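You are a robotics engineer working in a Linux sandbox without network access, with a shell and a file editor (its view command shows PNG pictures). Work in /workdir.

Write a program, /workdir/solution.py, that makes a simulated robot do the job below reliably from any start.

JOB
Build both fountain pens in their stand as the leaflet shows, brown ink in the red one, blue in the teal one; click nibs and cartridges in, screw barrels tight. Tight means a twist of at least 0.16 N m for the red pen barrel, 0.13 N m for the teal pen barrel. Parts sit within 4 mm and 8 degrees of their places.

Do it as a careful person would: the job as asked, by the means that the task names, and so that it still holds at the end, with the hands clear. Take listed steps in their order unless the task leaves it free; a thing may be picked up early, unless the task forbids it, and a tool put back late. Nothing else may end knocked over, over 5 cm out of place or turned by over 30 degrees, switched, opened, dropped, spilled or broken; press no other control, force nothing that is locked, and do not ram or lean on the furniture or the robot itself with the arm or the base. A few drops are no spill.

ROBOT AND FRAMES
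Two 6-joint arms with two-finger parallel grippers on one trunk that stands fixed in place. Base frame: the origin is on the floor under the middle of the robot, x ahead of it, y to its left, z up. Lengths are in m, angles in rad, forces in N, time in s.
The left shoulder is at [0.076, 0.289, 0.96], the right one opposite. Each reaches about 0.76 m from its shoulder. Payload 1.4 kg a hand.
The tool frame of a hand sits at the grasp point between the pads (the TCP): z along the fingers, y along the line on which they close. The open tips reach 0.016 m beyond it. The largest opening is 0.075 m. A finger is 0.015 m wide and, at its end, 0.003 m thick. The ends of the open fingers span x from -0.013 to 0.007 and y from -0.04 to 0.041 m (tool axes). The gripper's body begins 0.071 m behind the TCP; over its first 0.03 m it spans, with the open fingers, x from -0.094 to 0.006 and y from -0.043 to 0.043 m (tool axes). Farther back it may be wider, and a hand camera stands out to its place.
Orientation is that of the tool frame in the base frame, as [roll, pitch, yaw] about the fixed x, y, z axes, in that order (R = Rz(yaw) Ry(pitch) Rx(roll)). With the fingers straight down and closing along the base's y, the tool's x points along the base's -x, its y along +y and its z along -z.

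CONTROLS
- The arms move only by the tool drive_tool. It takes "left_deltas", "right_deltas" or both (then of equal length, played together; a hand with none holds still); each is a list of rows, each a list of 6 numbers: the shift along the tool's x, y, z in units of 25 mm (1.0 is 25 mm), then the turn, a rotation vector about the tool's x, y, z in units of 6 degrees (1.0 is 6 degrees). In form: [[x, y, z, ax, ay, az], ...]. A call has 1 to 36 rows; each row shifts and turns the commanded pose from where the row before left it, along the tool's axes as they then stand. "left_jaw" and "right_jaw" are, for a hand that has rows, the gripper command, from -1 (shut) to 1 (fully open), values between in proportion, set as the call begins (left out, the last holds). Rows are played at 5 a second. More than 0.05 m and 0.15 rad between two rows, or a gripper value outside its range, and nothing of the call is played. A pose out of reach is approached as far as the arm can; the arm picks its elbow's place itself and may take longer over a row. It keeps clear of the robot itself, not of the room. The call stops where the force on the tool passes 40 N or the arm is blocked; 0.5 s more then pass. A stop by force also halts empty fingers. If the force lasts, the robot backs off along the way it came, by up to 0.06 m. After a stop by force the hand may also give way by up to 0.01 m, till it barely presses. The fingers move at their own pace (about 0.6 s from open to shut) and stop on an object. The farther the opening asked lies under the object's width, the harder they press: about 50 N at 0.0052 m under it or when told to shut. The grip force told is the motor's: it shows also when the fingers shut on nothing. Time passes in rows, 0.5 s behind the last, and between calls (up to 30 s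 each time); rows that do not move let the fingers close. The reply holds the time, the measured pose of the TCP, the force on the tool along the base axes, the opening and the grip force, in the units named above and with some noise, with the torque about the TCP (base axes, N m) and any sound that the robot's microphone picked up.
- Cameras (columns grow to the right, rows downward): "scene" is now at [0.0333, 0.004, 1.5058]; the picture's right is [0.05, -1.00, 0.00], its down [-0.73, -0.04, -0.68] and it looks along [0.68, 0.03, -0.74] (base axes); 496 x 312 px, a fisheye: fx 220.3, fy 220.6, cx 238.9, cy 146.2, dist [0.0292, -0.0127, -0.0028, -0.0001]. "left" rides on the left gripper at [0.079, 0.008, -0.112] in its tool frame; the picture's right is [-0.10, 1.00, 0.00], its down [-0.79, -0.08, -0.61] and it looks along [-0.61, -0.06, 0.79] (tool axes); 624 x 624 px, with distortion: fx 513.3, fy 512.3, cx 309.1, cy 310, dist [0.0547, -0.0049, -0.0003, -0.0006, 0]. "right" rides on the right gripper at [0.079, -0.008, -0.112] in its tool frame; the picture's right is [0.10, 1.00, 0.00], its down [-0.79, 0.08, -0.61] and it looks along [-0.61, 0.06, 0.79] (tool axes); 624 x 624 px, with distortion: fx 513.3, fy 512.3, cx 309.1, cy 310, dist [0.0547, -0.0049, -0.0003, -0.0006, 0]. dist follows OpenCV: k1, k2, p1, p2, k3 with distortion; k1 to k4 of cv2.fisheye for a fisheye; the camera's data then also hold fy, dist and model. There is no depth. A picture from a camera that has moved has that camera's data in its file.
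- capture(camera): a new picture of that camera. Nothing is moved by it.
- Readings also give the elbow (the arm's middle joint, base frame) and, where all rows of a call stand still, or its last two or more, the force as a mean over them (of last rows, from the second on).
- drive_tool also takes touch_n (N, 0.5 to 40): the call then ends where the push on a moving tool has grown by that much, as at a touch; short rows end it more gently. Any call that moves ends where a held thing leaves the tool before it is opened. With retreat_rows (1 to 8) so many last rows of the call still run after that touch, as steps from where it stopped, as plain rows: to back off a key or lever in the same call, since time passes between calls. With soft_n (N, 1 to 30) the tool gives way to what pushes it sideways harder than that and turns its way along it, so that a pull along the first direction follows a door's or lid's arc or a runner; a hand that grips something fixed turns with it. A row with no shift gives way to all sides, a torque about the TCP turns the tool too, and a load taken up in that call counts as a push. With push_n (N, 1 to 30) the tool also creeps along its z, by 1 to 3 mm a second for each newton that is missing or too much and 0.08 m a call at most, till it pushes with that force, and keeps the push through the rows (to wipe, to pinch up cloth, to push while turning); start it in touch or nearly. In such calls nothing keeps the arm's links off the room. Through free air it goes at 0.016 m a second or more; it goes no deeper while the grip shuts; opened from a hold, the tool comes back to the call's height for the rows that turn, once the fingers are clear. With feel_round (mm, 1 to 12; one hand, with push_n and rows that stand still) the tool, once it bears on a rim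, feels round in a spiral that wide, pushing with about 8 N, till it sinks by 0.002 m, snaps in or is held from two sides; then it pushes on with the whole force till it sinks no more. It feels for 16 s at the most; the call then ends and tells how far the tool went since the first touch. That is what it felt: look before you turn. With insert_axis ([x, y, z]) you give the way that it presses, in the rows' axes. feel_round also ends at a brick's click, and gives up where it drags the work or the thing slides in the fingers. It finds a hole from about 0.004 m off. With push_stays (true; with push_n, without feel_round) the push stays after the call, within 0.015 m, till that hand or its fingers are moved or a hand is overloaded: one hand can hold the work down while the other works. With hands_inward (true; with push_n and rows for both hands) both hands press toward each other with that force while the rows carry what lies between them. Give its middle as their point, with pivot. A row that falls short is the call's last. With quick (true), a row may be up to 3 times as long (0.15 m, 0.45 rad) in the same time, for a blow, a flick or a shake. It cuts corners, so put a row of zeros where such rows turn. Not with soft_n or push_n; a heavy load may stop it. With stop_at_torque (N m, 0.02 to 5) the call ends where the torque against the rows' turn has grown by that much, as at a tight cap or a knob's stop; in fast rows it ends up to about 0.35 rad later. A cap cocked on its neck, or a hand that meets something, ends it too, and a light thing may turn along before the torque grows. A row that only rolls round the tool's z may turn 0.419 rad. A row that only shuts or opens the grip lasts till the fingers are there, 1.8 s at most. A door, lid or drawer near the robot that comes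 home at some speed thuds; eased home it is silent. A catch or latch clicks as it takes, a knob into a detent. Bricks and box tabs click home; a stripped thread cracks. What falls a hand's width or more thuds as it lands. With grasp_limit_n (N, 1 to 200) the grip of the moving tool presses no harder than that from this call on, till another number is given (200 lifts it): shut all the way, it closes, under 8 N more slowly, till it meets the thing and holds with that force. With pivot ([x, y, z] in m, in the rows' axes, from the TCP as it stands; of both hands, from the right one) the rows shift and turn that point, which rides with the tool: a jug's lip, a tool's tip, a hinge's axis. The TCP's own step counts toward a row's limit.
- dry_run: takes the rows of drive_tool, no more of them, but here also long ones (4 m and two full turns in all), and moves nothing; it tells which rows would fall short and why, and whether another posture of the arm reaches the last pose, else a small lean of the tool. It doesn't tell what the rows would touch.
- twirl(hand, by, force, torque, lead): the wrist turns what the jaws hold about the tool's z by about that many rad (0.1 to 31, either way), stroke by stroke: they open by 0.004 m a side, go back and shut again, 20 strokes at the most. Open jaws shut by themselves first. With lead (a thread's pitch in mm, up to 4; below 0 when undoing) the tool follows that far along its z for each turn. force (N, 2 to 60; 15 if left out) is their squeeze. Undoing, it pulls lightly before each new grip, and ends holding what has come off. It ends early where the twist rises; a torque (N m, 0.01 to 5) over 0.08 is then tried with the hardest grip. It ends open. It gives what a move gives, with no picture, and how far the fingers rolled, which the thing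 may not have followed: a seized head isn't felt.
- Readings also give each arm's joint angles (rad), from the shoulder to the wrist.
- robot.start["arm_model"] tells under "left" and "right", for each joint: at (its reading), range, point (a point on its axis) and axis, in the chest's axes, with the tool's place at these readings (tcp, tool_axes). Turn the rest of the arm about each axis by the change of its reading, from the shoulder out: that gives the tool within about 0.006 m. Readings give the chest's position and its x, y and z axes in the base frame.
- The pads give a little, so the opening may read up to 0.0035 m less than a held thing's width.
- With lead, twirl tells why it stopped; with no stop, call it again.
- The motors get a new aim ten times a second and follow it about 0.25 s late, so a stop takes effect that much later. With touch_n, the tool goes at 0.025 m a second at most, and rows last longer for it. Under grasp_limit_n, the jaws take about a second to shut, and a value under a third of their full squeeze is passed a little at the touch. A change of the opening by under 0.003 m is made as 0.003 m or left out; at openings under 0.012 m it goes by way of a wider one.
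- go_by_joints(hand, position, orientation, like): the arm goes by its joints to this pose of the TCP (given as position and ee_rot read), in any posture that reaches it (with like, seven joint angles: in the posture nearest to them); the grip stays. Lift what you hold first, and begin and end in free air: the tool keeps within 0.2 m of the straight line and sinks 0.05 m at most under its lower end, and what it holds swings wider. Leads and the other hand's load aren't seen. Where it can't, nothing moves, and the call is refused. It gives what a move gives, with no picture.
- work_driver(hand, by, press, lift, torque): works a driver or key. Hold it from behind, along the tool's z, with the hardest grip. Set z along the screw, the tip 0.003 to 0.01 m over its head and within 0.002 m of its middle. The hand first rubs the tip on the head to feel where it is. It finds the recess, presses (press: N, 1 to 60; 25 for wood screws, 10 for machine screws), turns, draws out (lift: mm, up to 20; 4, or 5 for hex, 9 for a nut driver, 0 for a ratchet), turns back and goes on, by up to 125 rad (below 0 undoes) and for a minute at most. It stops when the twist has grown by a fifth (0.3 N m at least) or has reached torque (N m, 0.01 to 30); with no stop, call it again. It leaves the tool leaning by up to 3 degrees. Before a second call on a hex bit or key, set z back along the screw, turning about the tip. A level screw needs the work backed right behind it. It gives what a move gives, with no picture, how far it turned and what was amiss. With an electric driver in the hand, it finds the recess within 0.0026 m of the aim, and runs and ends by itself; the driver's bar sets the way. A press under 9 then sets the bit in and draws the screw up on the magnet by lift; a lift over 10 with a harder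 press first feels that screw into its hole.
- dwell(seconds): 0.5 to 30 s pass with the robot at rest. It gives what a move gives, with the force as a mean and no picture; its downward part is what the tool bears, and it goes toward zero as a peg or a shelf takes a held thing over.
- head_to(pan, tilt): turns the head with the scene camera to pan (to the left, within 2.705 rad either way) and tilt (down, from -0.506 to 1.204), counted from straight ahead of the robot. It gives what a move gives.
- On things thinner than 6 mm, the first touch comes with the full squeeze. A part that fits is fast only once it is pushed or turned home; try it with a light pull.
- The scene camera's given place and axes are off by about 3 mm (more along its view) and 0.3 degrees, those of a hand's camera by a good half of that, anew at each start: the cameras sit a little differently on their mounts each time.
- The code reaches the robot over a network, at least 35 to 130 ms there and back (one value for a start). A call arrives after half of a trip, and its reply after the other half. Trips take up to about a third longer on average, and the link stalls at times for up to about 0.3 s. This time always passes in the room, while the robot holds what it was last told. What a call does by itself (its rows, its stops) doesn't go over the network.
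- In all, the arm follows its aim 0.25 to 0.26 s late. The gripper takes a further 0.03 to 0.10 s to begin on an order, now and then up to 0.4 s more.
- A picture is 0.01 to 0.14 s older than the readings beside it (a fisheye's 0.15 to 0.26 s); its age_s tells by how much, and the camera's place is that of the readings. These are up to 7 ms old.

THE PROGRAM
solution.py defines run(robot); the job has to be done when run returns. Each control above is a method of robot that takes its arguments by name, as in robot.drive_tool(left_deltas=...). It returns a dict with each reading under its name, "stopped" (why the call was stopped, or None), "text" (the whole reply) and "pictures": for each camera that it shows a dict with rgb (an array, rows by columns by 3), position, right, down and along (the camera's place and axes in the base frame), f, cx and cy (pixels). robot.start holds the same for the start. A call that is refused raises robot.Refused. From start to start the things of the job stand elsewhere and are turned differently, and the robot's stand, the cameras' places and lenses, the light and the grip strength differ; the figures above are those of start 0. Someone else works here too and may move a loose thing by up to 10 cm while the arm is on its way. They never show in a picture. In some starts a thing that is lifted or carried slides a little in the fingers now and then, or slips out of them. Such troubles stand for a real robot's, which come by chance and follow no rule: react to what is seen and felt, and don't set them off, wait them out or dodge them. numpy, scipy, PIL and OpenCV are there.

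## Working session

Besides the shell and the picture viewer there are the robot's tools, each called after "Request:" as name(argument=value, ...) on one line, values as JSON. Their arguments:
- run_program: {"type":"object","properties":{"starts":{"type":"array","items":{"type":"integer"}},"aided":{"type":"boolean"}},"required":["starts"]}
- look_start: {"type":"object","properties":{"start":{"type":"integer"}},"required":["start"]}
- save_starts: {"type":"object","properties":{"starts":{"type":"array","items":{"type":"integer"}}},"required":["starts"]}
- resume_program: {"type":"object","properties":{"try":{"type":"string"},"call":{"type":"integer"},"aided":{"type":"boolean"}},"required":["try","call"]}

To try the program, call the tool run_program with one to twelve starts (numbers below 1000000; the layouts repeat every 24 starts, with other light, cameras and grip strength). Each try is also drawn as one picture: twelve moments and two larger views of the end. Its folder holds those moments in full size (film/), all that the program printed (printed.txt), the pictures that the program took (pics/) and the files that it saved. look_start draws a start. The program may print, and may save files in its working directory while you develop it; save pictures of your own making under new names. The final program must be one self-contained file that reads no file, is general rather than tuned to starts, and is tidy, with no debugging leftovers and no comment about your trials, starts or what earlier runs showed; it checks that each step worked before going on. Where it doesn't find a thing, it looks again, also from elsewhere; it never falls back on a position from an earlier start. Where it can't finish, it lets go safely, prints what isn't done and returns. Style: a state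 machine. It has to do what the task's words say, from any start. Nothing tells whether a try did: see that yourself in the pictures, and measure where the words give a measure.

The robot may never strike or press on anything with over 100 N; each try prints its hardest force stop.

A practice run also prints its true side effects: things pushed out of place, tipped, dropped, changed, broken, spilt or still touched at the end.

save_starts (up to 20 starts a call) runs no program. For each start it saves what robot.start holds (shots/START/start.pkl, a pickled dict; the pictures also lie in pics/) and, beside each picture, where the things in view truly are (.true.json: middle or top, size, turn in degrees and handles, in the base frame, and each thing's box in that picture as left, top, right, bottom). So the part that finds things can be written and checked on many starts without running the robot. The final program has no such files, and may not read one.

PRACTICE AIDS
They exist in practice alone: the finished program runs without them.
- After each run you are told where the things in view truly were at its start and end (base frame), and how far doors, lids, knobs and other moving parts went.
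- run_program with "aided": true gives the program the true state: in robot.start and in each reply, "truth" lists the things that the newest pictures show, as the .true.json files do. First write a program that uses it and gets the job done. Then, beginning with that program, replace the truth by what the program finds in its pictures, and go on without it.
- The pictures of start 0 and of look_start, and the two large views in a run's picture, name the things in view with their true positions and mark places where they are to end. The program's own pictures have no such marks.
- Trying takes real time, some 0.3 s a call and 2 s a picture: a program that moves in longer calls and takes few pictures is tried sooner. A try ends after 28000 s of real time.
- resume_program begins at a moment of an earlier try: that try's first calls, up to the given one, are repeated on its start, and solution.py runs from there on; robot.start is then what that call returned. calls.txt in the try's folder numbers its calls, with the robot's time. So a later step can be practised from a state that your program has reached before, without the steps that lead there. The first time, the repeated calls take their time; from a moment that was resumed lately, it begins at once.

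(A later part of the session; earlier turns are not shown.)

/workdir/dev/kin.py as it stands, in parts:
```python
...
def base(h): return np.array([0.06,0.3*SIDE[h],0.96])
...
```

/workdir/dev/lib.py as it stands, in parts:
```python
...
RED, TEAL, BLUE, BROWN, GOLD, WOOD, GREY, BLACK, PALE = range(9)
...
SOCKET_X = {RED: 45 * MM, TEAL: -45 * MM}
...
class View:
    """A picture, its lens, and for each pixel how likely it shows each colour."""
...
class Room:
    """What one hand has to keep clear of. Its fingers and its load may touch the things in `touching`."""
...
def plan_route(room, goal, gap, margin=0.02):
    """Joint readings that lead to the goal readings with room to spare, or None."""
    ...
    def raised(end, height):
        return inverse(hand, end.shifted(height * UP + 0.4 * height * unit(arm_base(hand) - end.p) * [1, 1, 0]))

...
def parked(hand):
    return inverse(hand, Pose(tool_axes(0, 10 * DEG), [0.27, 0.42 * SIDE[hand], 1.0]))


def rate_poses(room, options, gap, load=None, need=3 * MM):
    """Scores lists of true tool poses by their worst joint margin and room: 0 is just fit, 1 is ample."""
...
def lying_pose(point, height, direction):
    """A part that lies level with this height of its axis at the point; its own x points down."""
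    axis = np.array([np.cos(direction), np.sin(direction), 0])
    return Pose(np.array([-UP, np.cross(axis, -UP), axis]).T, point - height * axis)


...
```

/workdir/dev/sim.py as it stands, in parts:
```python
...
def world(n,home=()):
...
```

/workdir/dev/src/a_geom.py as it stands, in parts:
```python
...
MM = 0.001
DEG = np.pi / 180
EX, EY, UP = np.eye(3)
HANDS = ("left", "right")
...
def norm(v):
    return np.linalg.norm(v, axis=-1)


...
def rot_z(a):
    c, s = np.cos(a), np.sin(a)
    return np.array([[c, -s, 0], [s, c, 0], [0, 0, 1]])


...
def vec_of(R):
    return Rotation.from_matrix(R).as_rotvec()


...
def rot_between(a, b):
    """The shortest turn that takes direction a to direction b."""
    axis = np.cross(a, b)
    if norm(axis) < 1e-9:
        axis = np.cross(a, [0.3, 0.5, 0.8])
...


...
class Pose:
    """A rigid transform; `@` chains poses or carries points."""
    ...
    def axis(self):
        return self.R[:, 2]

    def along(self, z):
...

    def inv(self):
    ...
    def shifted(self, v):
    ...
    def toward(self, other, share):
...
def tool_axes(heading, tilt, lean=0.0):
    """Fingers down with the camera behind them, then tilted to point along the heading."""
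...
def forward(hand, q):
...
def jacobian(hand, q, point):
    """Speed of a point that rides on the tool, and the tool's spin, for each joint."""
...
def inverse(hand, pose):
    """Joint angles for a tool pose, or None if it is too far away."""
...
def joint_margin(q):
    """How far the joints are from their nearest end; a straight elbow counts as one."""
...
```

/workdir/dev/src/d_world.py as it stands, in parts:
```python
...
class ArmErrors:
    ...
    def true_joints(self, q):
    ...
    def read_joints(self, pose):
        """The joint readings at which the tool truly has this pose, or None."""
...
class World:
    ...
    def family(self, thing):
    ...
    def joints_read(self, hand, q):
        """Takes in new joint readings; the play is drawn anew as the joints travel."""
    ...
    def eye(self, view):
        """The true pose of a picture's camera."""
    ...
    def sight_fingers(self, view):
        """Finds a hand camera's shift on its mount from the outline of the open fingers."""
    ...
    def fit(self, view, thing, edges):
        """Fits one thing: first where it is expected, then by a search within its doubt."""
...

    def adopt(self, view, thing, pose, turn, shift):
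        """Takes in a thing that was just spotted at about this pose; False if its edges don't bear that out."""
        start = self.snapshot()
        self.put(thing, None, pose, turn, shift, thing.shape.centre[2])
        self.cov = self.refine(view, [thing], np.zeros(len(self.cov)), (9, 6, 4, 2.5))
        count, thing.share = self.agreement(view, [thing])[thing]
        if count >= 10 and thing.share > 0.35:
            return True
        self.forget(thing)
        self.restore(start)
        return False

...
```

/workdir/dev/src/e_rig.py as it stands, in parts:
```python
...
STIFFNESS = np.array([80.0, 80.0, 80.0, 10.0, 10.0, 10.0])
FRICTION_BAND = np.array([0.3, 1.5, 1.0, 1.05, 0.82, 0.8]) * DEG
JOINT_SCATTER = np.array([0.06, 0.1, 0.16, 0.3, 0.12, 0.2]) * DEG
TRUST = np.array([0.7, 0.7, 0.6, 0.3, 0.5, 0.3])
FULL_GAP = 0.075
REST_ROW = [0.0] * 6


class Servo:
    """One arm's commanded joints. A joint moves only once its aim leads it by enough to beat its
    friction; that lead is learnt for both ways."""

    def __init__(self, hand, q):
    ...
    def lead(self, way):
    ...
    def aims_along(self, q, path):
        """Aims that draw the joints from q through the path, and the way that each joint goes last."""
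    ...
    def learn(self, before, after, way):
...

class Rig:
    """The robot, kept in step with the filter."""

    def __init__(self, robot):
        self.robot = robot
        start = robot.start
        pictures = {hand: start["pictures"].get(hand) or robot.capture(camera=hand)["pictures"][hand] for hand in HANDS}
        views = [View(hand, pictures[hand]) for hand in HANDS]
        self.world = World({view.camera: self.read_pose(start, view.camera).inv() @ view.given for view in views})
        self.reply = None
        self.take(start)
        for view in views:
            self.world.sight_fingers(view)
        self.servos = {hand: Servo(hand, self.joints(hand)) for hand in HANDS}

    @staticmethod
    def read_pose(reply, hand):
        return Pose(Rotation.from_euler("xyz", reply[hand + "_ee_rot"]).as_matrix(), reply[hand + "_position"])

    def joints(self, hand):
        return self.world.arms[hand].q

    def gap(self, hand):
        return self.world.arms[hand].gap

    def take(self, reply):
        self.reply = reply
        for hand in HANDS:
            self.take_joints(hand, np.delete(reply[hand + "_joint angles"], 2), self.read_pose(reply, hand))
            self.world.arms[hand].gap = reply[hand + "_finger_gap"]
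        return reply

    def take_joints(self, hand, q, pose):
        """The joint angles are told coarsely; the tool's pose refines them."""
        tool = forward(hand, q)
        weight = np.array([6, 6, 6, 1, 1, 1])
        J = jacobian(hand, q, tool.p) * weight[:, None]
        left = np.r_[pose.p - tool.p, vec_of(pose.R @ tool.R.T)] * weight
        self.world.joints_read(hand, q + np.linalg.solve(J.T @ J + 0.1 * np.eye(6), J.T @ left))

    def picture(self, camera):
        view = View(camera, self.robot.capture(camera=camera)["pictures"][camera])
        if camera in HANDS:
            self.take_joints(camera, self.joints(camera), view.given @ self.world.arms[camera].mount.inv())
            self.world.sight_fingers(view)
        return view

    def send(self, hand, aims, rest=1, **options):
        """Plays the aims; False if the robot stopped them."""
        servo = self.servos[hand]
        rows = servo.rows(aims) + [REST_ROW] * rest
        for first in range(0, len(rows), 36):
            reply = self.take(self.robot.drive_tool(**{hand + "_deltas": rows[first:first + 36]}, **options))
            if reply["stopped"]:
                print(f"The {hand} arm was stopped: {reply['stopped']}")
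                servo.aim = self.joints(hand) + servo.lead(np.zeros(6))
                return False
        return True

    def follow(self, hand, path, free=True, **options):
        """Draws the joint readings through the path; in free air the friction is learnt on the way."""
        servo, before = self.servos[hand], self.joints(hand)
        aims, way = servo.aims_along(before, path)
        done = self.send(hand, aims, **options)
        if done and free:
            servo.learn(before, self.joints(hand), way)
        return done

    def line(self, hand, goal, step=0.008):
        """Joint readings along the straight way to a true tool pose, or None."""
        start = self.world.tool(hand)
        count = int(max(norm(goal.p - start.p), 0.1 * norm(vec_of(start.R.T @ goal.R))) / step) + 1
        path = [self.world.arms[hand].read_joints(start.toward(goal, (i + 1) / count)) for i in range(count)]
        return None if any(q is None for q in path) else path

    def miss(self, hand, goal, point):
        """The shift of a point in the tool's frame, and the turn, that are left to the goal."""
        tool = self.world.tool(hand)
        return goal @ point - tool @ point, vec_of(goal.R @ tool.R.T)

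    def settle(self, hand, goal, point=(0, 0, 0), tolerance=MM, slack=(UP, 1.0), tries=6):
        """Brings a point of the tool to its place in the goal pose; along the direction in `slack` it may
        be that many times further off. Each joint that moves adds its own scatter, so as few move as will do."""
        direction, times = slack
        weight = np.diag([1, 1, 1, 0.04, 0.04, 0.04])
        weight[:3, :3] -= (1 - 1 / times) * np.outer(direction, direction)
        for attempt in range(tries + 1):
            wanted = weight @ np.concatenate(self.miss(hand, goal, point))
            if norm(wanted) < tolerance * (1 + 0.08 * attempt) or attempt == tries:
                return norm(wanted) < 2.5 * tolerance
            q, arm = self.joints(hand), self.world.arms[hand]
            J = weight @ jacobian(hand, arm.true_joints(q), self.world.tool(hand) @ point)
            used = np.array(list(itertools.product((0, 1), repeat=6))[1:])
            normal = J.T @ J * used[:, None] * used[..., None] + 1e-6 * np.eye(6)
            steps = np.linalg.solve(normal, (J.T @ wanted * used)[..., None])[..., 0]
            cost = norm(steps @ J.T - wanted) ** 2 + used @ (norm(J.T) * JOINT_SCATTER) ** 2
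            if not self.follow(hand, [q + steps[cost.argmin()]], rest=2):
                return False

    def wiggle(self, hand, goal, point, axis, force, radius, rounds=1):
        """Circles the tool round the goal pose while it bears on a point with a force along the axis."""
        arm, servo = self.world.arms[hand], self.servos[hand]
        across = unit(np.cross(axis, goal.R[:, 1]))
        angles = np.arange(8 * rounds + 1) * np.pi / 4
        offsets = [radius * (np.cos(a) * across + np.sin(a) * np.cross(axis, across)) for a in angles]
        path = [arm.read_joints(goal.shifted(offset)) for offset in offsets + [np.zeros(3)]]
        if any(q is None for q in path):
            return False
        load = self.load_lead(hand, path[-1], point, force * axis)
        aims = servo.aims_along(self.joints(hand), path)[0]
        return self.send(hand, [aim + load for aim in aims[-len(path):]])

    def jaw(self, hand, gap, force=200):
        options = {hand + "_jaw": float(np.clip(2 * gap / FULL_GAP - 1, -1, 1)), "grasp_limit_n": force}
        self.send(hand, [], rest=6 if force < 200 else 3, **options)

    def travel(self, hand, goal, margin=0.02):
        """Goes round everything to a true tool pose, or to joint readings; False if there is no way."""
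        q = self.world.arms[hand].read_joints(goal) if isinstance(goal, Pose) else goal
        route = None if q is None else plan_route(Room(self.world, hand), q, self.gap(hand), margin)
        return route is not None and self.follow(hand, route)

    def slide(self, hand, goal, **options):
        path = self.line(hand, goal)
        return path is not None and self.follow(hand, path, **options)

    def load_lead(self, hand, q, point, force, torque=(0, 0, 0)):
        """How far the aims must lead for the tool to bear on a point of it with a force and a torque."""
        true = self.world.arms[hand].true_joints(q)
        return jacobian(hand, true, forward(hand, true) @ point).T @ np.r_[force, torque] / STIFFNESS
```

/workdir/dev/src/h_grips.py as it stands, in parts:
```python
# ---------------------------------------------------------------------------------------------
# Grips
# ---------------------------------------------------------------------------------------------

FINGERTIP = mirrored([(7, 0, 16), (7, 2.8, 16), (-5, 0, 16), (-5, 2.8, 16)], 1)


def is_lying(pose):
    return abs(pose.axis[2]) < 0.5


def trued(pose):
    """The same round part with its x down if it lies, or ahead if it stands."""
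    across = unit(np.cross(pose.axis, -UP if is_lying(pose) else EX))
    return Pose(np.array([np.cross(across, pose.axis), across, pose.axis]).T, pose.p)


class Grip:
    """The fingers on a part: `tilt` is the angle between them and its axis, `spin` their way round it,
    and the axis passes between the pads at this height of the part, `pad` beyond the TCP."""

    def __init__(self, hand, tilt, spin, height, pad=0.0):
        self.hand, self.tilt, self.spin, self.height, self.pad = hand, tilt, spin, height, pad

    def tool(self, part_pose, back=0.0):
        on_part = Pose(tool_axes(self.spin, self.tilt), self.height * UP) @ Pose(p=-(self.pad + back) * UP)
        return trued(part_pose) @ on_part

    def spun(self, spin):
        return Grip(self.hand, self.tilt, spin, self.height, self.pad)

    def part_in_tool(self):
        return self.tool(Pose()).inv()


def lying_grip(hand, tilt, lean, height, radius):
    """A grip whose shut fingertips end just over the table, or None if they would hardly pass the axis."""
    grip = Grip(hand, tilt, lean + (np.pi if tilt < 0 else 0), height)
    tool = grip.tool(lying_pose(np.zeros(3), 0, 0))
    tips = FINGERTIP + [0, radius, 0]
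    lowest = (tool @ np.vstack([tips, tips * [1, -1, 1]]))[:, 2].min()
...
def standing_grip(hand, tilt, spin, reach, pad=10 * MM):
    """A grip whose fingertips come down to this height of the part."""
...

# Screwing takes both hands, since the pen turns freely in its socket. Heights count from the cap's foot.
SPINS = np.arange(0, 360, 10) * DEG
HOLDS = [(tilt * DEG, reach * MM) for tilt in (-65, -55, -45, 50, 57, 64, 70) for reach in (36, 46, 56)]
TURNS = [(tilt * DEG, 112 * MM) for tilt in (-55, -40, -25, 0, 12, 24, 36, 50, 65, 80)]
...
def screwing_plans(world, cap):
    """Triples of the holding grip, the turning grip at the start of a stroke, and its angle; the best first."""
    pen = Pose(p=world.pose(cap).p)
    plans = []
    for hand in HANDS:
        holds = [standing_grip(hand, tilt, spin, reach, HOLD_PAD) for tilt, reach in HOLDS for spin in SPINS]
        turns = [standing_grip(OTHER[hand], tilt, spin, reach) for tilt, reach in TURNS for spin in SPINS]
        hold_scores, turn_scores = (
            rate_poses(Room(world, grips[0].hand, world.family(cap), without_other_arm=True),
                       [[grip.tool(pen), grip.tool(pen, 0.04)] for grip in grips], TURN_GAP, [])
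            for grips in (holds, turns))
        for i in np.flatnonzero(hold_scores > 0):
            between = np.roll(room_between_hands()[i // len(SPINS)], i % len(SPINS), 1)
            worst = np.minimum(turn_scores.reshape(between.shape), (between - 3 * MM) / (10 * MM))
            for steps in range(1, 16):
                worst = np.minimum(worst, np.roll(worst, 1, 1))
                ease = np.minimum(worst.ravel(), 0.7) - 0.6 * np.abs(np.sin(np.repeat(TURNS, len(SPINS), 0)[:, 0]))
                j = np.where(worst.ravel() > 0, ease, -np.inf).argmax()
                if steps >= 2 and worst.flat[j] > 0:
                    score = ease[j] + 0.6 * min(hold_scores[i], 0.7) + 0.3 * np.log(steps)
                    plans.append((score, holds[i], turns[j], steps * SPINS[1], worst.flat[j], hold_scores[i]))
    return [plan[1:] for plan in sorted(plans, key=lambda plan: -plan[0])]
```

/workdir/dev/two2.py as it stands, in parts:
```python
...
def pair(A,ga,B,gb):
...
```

```bash
cd /workdir/dev; export OMP_NUM_THREADS=1; mkdir -p old; cp -r src old/src_ctx3; python3 - <<'E'
s=open('src/e_rig.py').read()
i=s.index('class Rig:')
head=s[:i].replace('''FULL_GAP = 0.075
REST_ROW = [0.0] * 6

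''','''FULL_GAP = 0.075
REST_ROW = [0.0] * 6


class Trouble(Exception):
    """A step did not work out."""

''')
rig='''class Rig:
    """The robot, kept in step with the filter."""

    def __init__(self, robot):
        self.robot = robot
        start = robot.start
        pictures = {hand: start["pictures"].get(hand) or robot.capture(camera=hand)["pictures"][hand] for hand in HANDS}
        views = [View(hand, pictures[hand]) for hand in HANDS]
        self.world = World({view.camera: self.read_pose(start, view.camera).inv() @ view.given for view in views})
        self.reply = None
        self.sounds = ""
        self.take(start)
        for view in views:
            self.world.sight_fingers(view)
        self.servos = {hand: Servo(hand, self.joints(hand)) for hand in HANDS}
        self.aim_unsure = set(HANDS)

    # Readings

    @staticmethod
    def read_pose(reply, hand):
        return Pose(Rotation.from_euler("xyz", reply[hand + "_ee_rot"]).as_matrix(), reply[hand + "_position"])

    def joints(self, hand):
        return self.world.arms[hand].q

    def gap(self, hand):
        return self.world.arms[hand].gap

    def force(self, hand):
        return np.array(self.reply[hand + "_ft_force"])

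    def pressed(self, hand):
        """Whether the force on the tool is more than the joints' friction explains."""
        return self.force(hand)[2] > 8 or norm(self.force(hand)) > 14

    def twist_on(self, hand, line):
        """The torque on the tool about the z axis of a pose."""
        lever = self.world.tool(hand).p - line.p
        return (self.reply[hand + "_torque"] + np.cross(lever, self.force(hand))) @ line.axis

    def take(self, reply):
        self.reply = reply
        self.sounds += str(reply.get("heard") or "")
        for hand in HANDS:
            self.take_joints(hand, np.delete(reply[hand + "_joint angles"], 2), self.read_pose(reply, hand))
            self.world.arms[hand].gap = reply[hand + "_finger_gap"]
        return reply

    def take_joints(self, hand, q, pose):
        """The joint angles are told coarsely; the tool's pose refines them."""
        tool = forward(hand, q)
        weight = np.array([6, 6, 6, 1, 1, 1])
        J = jacobian(hand, q, tool.p) * weight[:, None]
        left = np.r_[pose.p - tool.p, vec_of(pose.R @ tool.R.T)] * weight
        self.world.joints_read(hand, q + np.linalg.solve(J.T @ J + 0.1 * np.eye(6), J.T @ left))

    def picture(self, camera):
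        view = View(camera, self.robot.capture(camera=camera)["pictures"][camera])
        if camera in HANDS:
            self.take_joints(camera, self.joints(camera), view.given @ self.world.arms[camera].mount.inv())
            self.world.sight_fingers(view)
        return view

    def head_picture(self, pan, tilt):
        self.take(self.robot.head_to(pan=pan, tilt=tilt))
        return self.picture("scene")

    # Moves

    def send(self, hand, aims, gap=None, squeeze=200, wait=0, rest=1):
        """Plays the aims between rows of waiting and of rest; the fingers start for `gap` at once."""
        servo = self.servos[hand]
        rows = [REST_ROW] * wait + servo.rows(aims) + [REST_ROW] * rest
        options = {}
        if gap is not None:
            options = {hand + "_jaw": float(np.clip(2 * gap / FULL_GAP - 1, -1, 1)), "grasp_limit_n": squeeze}
        for first in range(0, len(rows), 36):
            reply = self.take(self.robot.drive_tool(**{hand + "_deltas": rows[first:first + 36]}, **options))
            if reply["stopped"]:
                servo.aim = self.joints(hand) + servo.lead(np.zeros(6))
                self.aim_unsure.add(hand)
                raise Trouble(f"the {hand} arm was stopped ({reply['stopped']})")

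    def follow(self, hand, path, free=True, **options):
        """Draws the joint readings through the path; in free air the friction is learnt on the way."""
        servo, before = self.servos[hand], self.joints(hand)
        aims, way = servo.aims_along(before, path)
        self.send(hand, aims, **options)
        if free and not self.pressed(hand):
            servo.learn(before, self.joints(hand), way)

    def readings_for(self, hand, tools):
        path = [self.world.arms[hand].read_joints(tool) for tool in tools]
        if any(joint_margin(q) < 0 for q in path):
            raise Trouble(f"the {hand} arm does not reach that far")
        return path

    def slide(self, hand, goal, **options):
        """Goes straight to a true tool pose."""
        start = self.world.tool(hand)
        count = int(max(norm(goal.p - start.p), 0.1 * norm(vec_of(start.R.T @ goal.R))) / 0.008) + 1
        tools = [start.toward(goal, (i + 1) / count) for i in range(count)]
        self.follow(hand, self.readings_for(hand, tools), **options)

    def travel(self, hand, goal, **options):
        """Goes round everything to a true tool pose; False if there is no way."""
        q = self.world.arms[hand].read_joints(goal)
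        gap = max(self.gap(hand), options.get("gap") or 0)
        route = plan_route(Room(self.world, hand), q, gap) if joint_margin(q) > 0 else None
        if route:
            self.follow(hand, route, **options)
        return bool(route)

    def park(self, hand):
        goal = forward(hand, parked(hand))
        if norm(self.world.tool(hand).p - goal.p) > 0.04 and not self.travel(hand, goal):
            raise Trouble(f"the {hand} arm has no free way back")
        if hand in self.aim_unsure:
            aim = forward(hand, self.servos[hand].aim)
            self.take(self.robot.go_by_joints(hand=hand, position=aim.p.tolist(), like=self.reply[hand + "_joint angles"],
                                              orientation=Rotation.from_matrix(aim.R).as_euler("xyz").tolist()))
            self.servos[hand].forth, self.servos[hand].back = FRICTION_BAND.copy(), -FRICTION_BAND
            self.aim_unsure.remove(hand)

    def miss(self, hand, goal, point):
        """The shift of a point in the tool's frame, and the turn, that are left to the goal."""
        tool = self.world.tool(hand)
        return goal @ point - tool @ point, vec_of(goal.R @ tool.R.T)

    def settle(self, hand, goal, tolerance, point=(0, 0, 0), slack=(UP, 1.0), tries=5):
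        """Brings a point of the tool to its place in the goal pose, and tells how far off it stays. Along the
        direction in `slack` it may be that many times further off. Each joint that moves adds its own scatter,
        so as few move as will do."""
        direction, times = slack
        weight = np.diag([1, 1, 1, 0.04, 0.04, 0.04])
        weight[:3, :3] -= (1 - 1 / times) * np.outer(direction, direction)
        for attempt in range(tries + 1):
            wanted = weight @ np.concatenate(self.miss(hand, goal, point))
            if norm(wanted) < tolerance * (1 + 0.1 * attempt) or attempt == tries or (attempt and self.pressed(hand)):
                return norm(wanted)
            q, arm = self.joints(hand), self.world.arms[hand]
            J = weight @ jacobian(hand, arm.true_joints(q), self.world.tool(hand) @ point)
            used = np.array(list(itertools.product((0, 1), repeat=6))[1:])
            normal = J.T @ J * used[:, None] * used[..., None] + 1e-6 * np.eye(6)
            steps = np.linalg.solve(normal, (J.T @ wanted * used)[..., None])[..., 0]
            cost = norm(steps @ J.T - wanted) ** 2 + used @ (norm(J.T) * JOINT_SCATTER) ** 2
            self.follow(hand, [q + steps[cost.argmin()]], rest=2)

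    def jaw(self, hand, gap, squeeze=200):
        self.send(hand, [], gap, squeeze, rest=2 if squeeze == 200 else 6)

    def relax(self, hand):
        """Takes the strain out of the arm, so that it does not jump when the fingers open."""
        self.send(hand, [self.joints(hand) + self.servos[hand].lead(np.zeros(6))])

    def load_lead(self, hand, q, point, force):
        """How far the aims must lead for the tool to bear with a force on a point of it."""
        true = self.world.arms[hand].true_joints(q)
        return jacobian(hand, true, forward(hand, true) @ point)[:3].T @ force / STIFFNESS

    def bearing_aim(self, hand, goal, point, force):
        """The aim at which the tool, stopped at the goal on its way down, bears on a point with this force."""
        q, above = self.readings_for(hand, [goal, goal.shifted(5 * MM * UP)])
        return q + self.servos[hand].lead(np.sign(q - above) * np.any(force)) + self.load_lead(hand, q, point, force)
'''
open('src/e_rig.py','w').write(head+rig)

s=open('src/d_world.py').read()
s=s.replace('''    def adopt(self, view,''','''    def refit(self, view, thing):
        edges = self.edges(view, [thing])
        return len(edges) >= 14 and self.fit(view, thing, edges)

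    def adopt(self, view,''')
open('src/d_world.py','w').write(s)

open('src/g0_parts.py','w').write('''# ---------------------------------------------------------------------------------------------
# The parts
# ---------------------------------------------------------------------------------------------


class Kind:
    """A kind of part. Heights are in mm: `seat` on its base; over that, `entry` where it first meets the
    base, `lowered` where the fingers let it go, and `loose` where it then rests. On the part itself, the
    fingertips come down to `reach`, or take it at `waist` if it lies. `slot` is its place in a holder."""

    def __init__(self, name, shape, slot=None, **heights):
        self.name, self.shape = name, shape
        self.slot = slot and Pose(p=np.array(slot) * MM)
        self.seat, self.entry, self.lowered, self.loose, self.reach, self.waist = (
            heights[key] * MM for key in ("seat", "entry", "lowered", "loose", "reach", "waist"))


CAP = Kind("cap", cap_shape, (25, 0, 24), seat=8, entry=24, lowered=3, loose=0, reach=33, waist=49)
NIB = Kind("nib section", nib_shape, seat=21, entry=39, lowered=9, loose=1.3, reach=43, waist=46)
INK = Kind("cartridge", cartridge_shape, (-25, 0, 34), seat=51, entry=11, lowered=2, loose=5, reach=18, waist=29)
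BARREL = Kind("barrel", barrel_shape, (75, 0, 46), seat=52, entry=37, lowered=3, loose=2, reach=24, waist=34)
COLOUR_NAMES = {RED: "red", TEAL: "teal", BROWN: "brown", BLUE: "blue"}
INK_FOR = {RED: BROWN, TEAL: BLUE}


class Part(Thing):
    def __init__(self, kind, colour, base):
        super().__init__(f"{COLOUR_NAMES[colour]} {kind.name}", kind.shape(colour), colour)
        self.kind, self.base = kind, base
        self.seat = Pose(p=(SOCKET_X[colour] if kind is CAP else 0, 0, kind.seat))
        self.cap = self if kind is CAP else base.cap
        self.holder = None
        self.clicked = self.tight = self.done = False
        self.troubles = 0

    @property
    def held(self):
        return self.parent in HANDS

    def place(self, world, rise=0.0):
        """Its pose in the room once it is in, or this far above that."""
        return world.pose(self.base) @ self.seat.shifted(rise * UP)

    def offset(self, world, height=0.0):
        """Where a point of its axis is against where it belongs."""
        return self.place(world, height).inv() @ world.pose(self).along(height)
''')

s=open('src/h_grips.py').read()
i=s.index('# Screwing takes both hands')
screw=s[i:]
s=s[:i].replace('''    def part_in_tool(self):''','''    def raised(self, height):
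        return Grip(self.hand, self.tilt, self.spin, self.height + height, self.pad)

    def part_in_tool(self):''')
s+='''def carrying(held, target, spin):
    """The tool pose that brings a round part, held at this pose in the fingers, to the target."""
    R = tool_axes(0, np.arctan2(-held.axis[0], -held.axis[2]))
    R = trued(target).R @ rot_z(spin) @ rot_between(R @ held.axis, UP) @ R
    return Pose(R, target.p - R @ held.p)


def opening_for(part):
    return 2 * part.shape.radius + (12 if is_lying(part.local) and part.parent is None else 16) * MM


def sink(hand, tool):
    """How far the aim leads the tool for each newton that it presses down with."""
    return (jacobian(hand, inverse(hand, tool), tool.p)[2] ** 2 / STIFFNESS).sum()


SPINS = np.arange(0, 360, 10) * DEG
STANDING_TILTS = np.array([20, 30, 10, 40, 0, 50, 60, -20, -35, -50]) * DEG
LYING_TILTS = np.array([55, 60, 65, 70, -55, -60, -65, -70, -75]) * DEG
STEEP_TILTS = np.array([65, 78, 90, 102, 115, 128, -65, -78, -90, -102, -115, -128]) * DEG
LEANS = np.array([0, 8, -8, 16, -16, 24, -24]) * DEG
SEAT_ROOM = 0.02


def placing_spin(world, hand, part, held):
    """The score and the spin of the best way to bring a part, held at this pose in the fingers, to its seat."""
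    places = [part.place(world, rise) for rise in (part.kind.lowered, part.kind.entry + SEAT_ROOM)]
    options = [[carrying(held, place, spin) for place in places] for spin in SPINS]
    options = [tools + [tools[0] @ Pose(p=-0.035 * UP)] for tools in options]
    room = Room(world, hand, [part, part.cap.base] + world.family(part.cap), without_other_arm=True)
    scores = rate_poses(room, options, 2 * part.shape.radius + 10 * MM, [(part.shape, held)])
    if part.kind is INK:
        scores -= [150 * sink(hand, tools[0]) - 0.4 if np.isfinite(score) else 0 for score, tools in zip(scores, options)]
    return scores.max(), SPINS[scores.argmax()]


def rate_grips(world, part, grips, poses, lift=0.0):
    """Scores grips of one hand, each on the part at its own pose."""
    lying = is_lying(poses[0])
    touching = [part] if lying else [part, part.parent] + (world.family(part.cap) if part.parent is part.base else [])
    room = Room(world, grips[0].hand, touching, without_other_arm=True, on_table=lying)
    options = [[grip.tool(pose), grip.tool(pose, 0.025), grip.tool(pose, 0.06), grip.tool(pose).shifted(lift * UP)]
               for grip, pose in zip(grips, poses)]
    scores = rate_poses(room, options, opening_for(part), [])
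    return scores - [0.8 * abs(np.sin(grip.spin)) if lying else 0.4 * abs(grip.tilt - 20 * DEG) for grip in grips]


def grips_for(part, hand, pose, tilt):
    if not is_lying(pose):
        return [standing_grip(hand, tilt, spin, part.kind.reach) for spin in SPINS]
    grips = [lying_grip(hand, tilt, lean, part.kind.waist, part.shape.radius) for lean in LEANS]
    return [grip for grip in grips if grip]


def best_grips(world, part, tilts, lift=0.0):
    """For each hand and tilt that will do, the score and the best grip on the part where it is."""
    pose, found = world.pose(part), []
    for hand, tilt in itertools.product(HANDS, tilts):
        grips = grips_for(part, hand, pose, tilt)
        if grips:
            scores = rate_grips(world, part, grips, [pose] * len(grips), lift)
            found.append((scores.max(), grips[scores.argmax()]))
    return [(score, grip) for score, grip in found if np.isfinite(score)]


def ranked(pairs):
    return [item for score, item in sorted(pairs, key=lambda pair: -pair[0]) if np.isfinite(score)]


def fetching_grips(world, part):
    """Grips on a part with which it can also be put in its place, the best first."""
    tilts = LYING_TILTS if is_lying(world.pose(part)) else STANDING_TILTS
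    return ranked((score + placing_spin(world, grip.hand, part, grip.part_in_tool())[0], grip)
                  for score, grip in best_grips(world, part, tilts, lift=0.04))


def pressing_grips(world, part):
    """Grips on a part that stands in its base, those that can press hardest first."""
    return ranked((score - 300 * sink(grip.hand, grip.tool(world.pose(part))), grip)
                  for score, grip in best_grips(world, part, STANDING_TILTS))


def laying_poses(world, part, grip, spots):
    """Where to lay a part down that is held in this grip, so that a grip for putting it in is then to be had."""
    poses = [lying_pose(spot + part.shape.radius * UP, part.kind.waist, direction)
             for spot in spots for direction in np.arange(0, 360, 20) * DEG]
    if not poses:
        return []
    level = grip.spun(np.pi if grip.tilt < 0 else 0)
    scores = rate_grips(world, part, [level] * len(poses), poses)
    poses, scores = [pose for pose, score in zip(poses, scores) if np.isfinite(score)], scores[np.isfinite(scores)]
    then = np.full(len(poses), -np.inf)
    for hand, tilt in itertools.product(HANDS, LYING_TILTS if poses else []):
        for after in grips_for(part, hand, poses[0], tilt)[:1]:
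            placing = placing_spin(world, hand, part, after.part_in_tool())[0]
            if np.isfinite(placing):
                then = np.maximum(then, placing + rate_grips(world, part, [after] * len(poses), poses))
    middle = np.array([norm(pose.p[:2] - [0.36, 0]) for pose in poses])
    return ranked(zip(scores + np.maximum(2 * then, -2) - middle, poses))


'''+screw.replace("SPINS = np.arange(0, 360, 10) * DEG\n","").replace(", worst.flat[j], hold_scores[i]))","))").replace("plans.append((score, holds[i], turns[j], steps * SPINS[1]))","plans.append((score, (holds[i], turns[j], steps * SPINS[1])))").replace("return [plan[1:] for plan in sorted(plans, key=lambda plan: -plan[0])]","return ranked(plans)")
open('src/h_grips.py','w').write(s)
E
tail -25 src/h_grips.py
```

```text
    return table


def screwing_plans(world, cap):
    """Triples of the holding grip, the turning grip at the start of a stroke, and its angle; the best first."""
    pen = Pose(p=world.pose(cap).p)
    plans = []
    for hand in HANDS:
        holds = [standing_grip(hand, tilt, spin, reach, HOLD_PAD) for tilt, reach in HOLDS for spin in SPINS]
        turns = [standing_grip(OTHER[hand], tilt, spin, reach) for tilt, reach in TURNS for spin in SPINS]
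        hold_scores, turn_scores = (
            rate_poses(Room(world, grips[0].hand, world.family(cap), without_other_arm=True),
                       [[grip.tool(pen), grip.tool(pen, 0.04)] for grip in grips], TURN_GAP, [])
            for grips in (holds, turns))
        for i in np.flatnonzero(hold_scores > 0):
            between = np.roll(room_between_hands()[i // len(SPINS)], i % len(SPINS), 1)
            worst = np.minimum(turn_scores.reshape(between.shape), (between - 3 * MM) / (10 * MM))
            for steps in range(1, 16):
                worst = np.minimum(worst, np.roll(worst, 1, 1))
                ease = np.minimum(worst.ravel(), 0.7) - 0.6 * np.abs(np.sin(np.repeat(TURNS, len(SPINS), 0)[:, 0]))
                j = np.where(worst.ravel() > 0, ease, -np.inf).argmax()
                if steps >= 2 and worst.flat[j] > 0:
                    score = ease[j] + 0.6 * min(hold_scores[i], 0.7) + 0.3 * np.log(steps)
                    plans.append((score, (holds[i], turns[j], steps * SPINS[1])))
    return ranked(plans)
```

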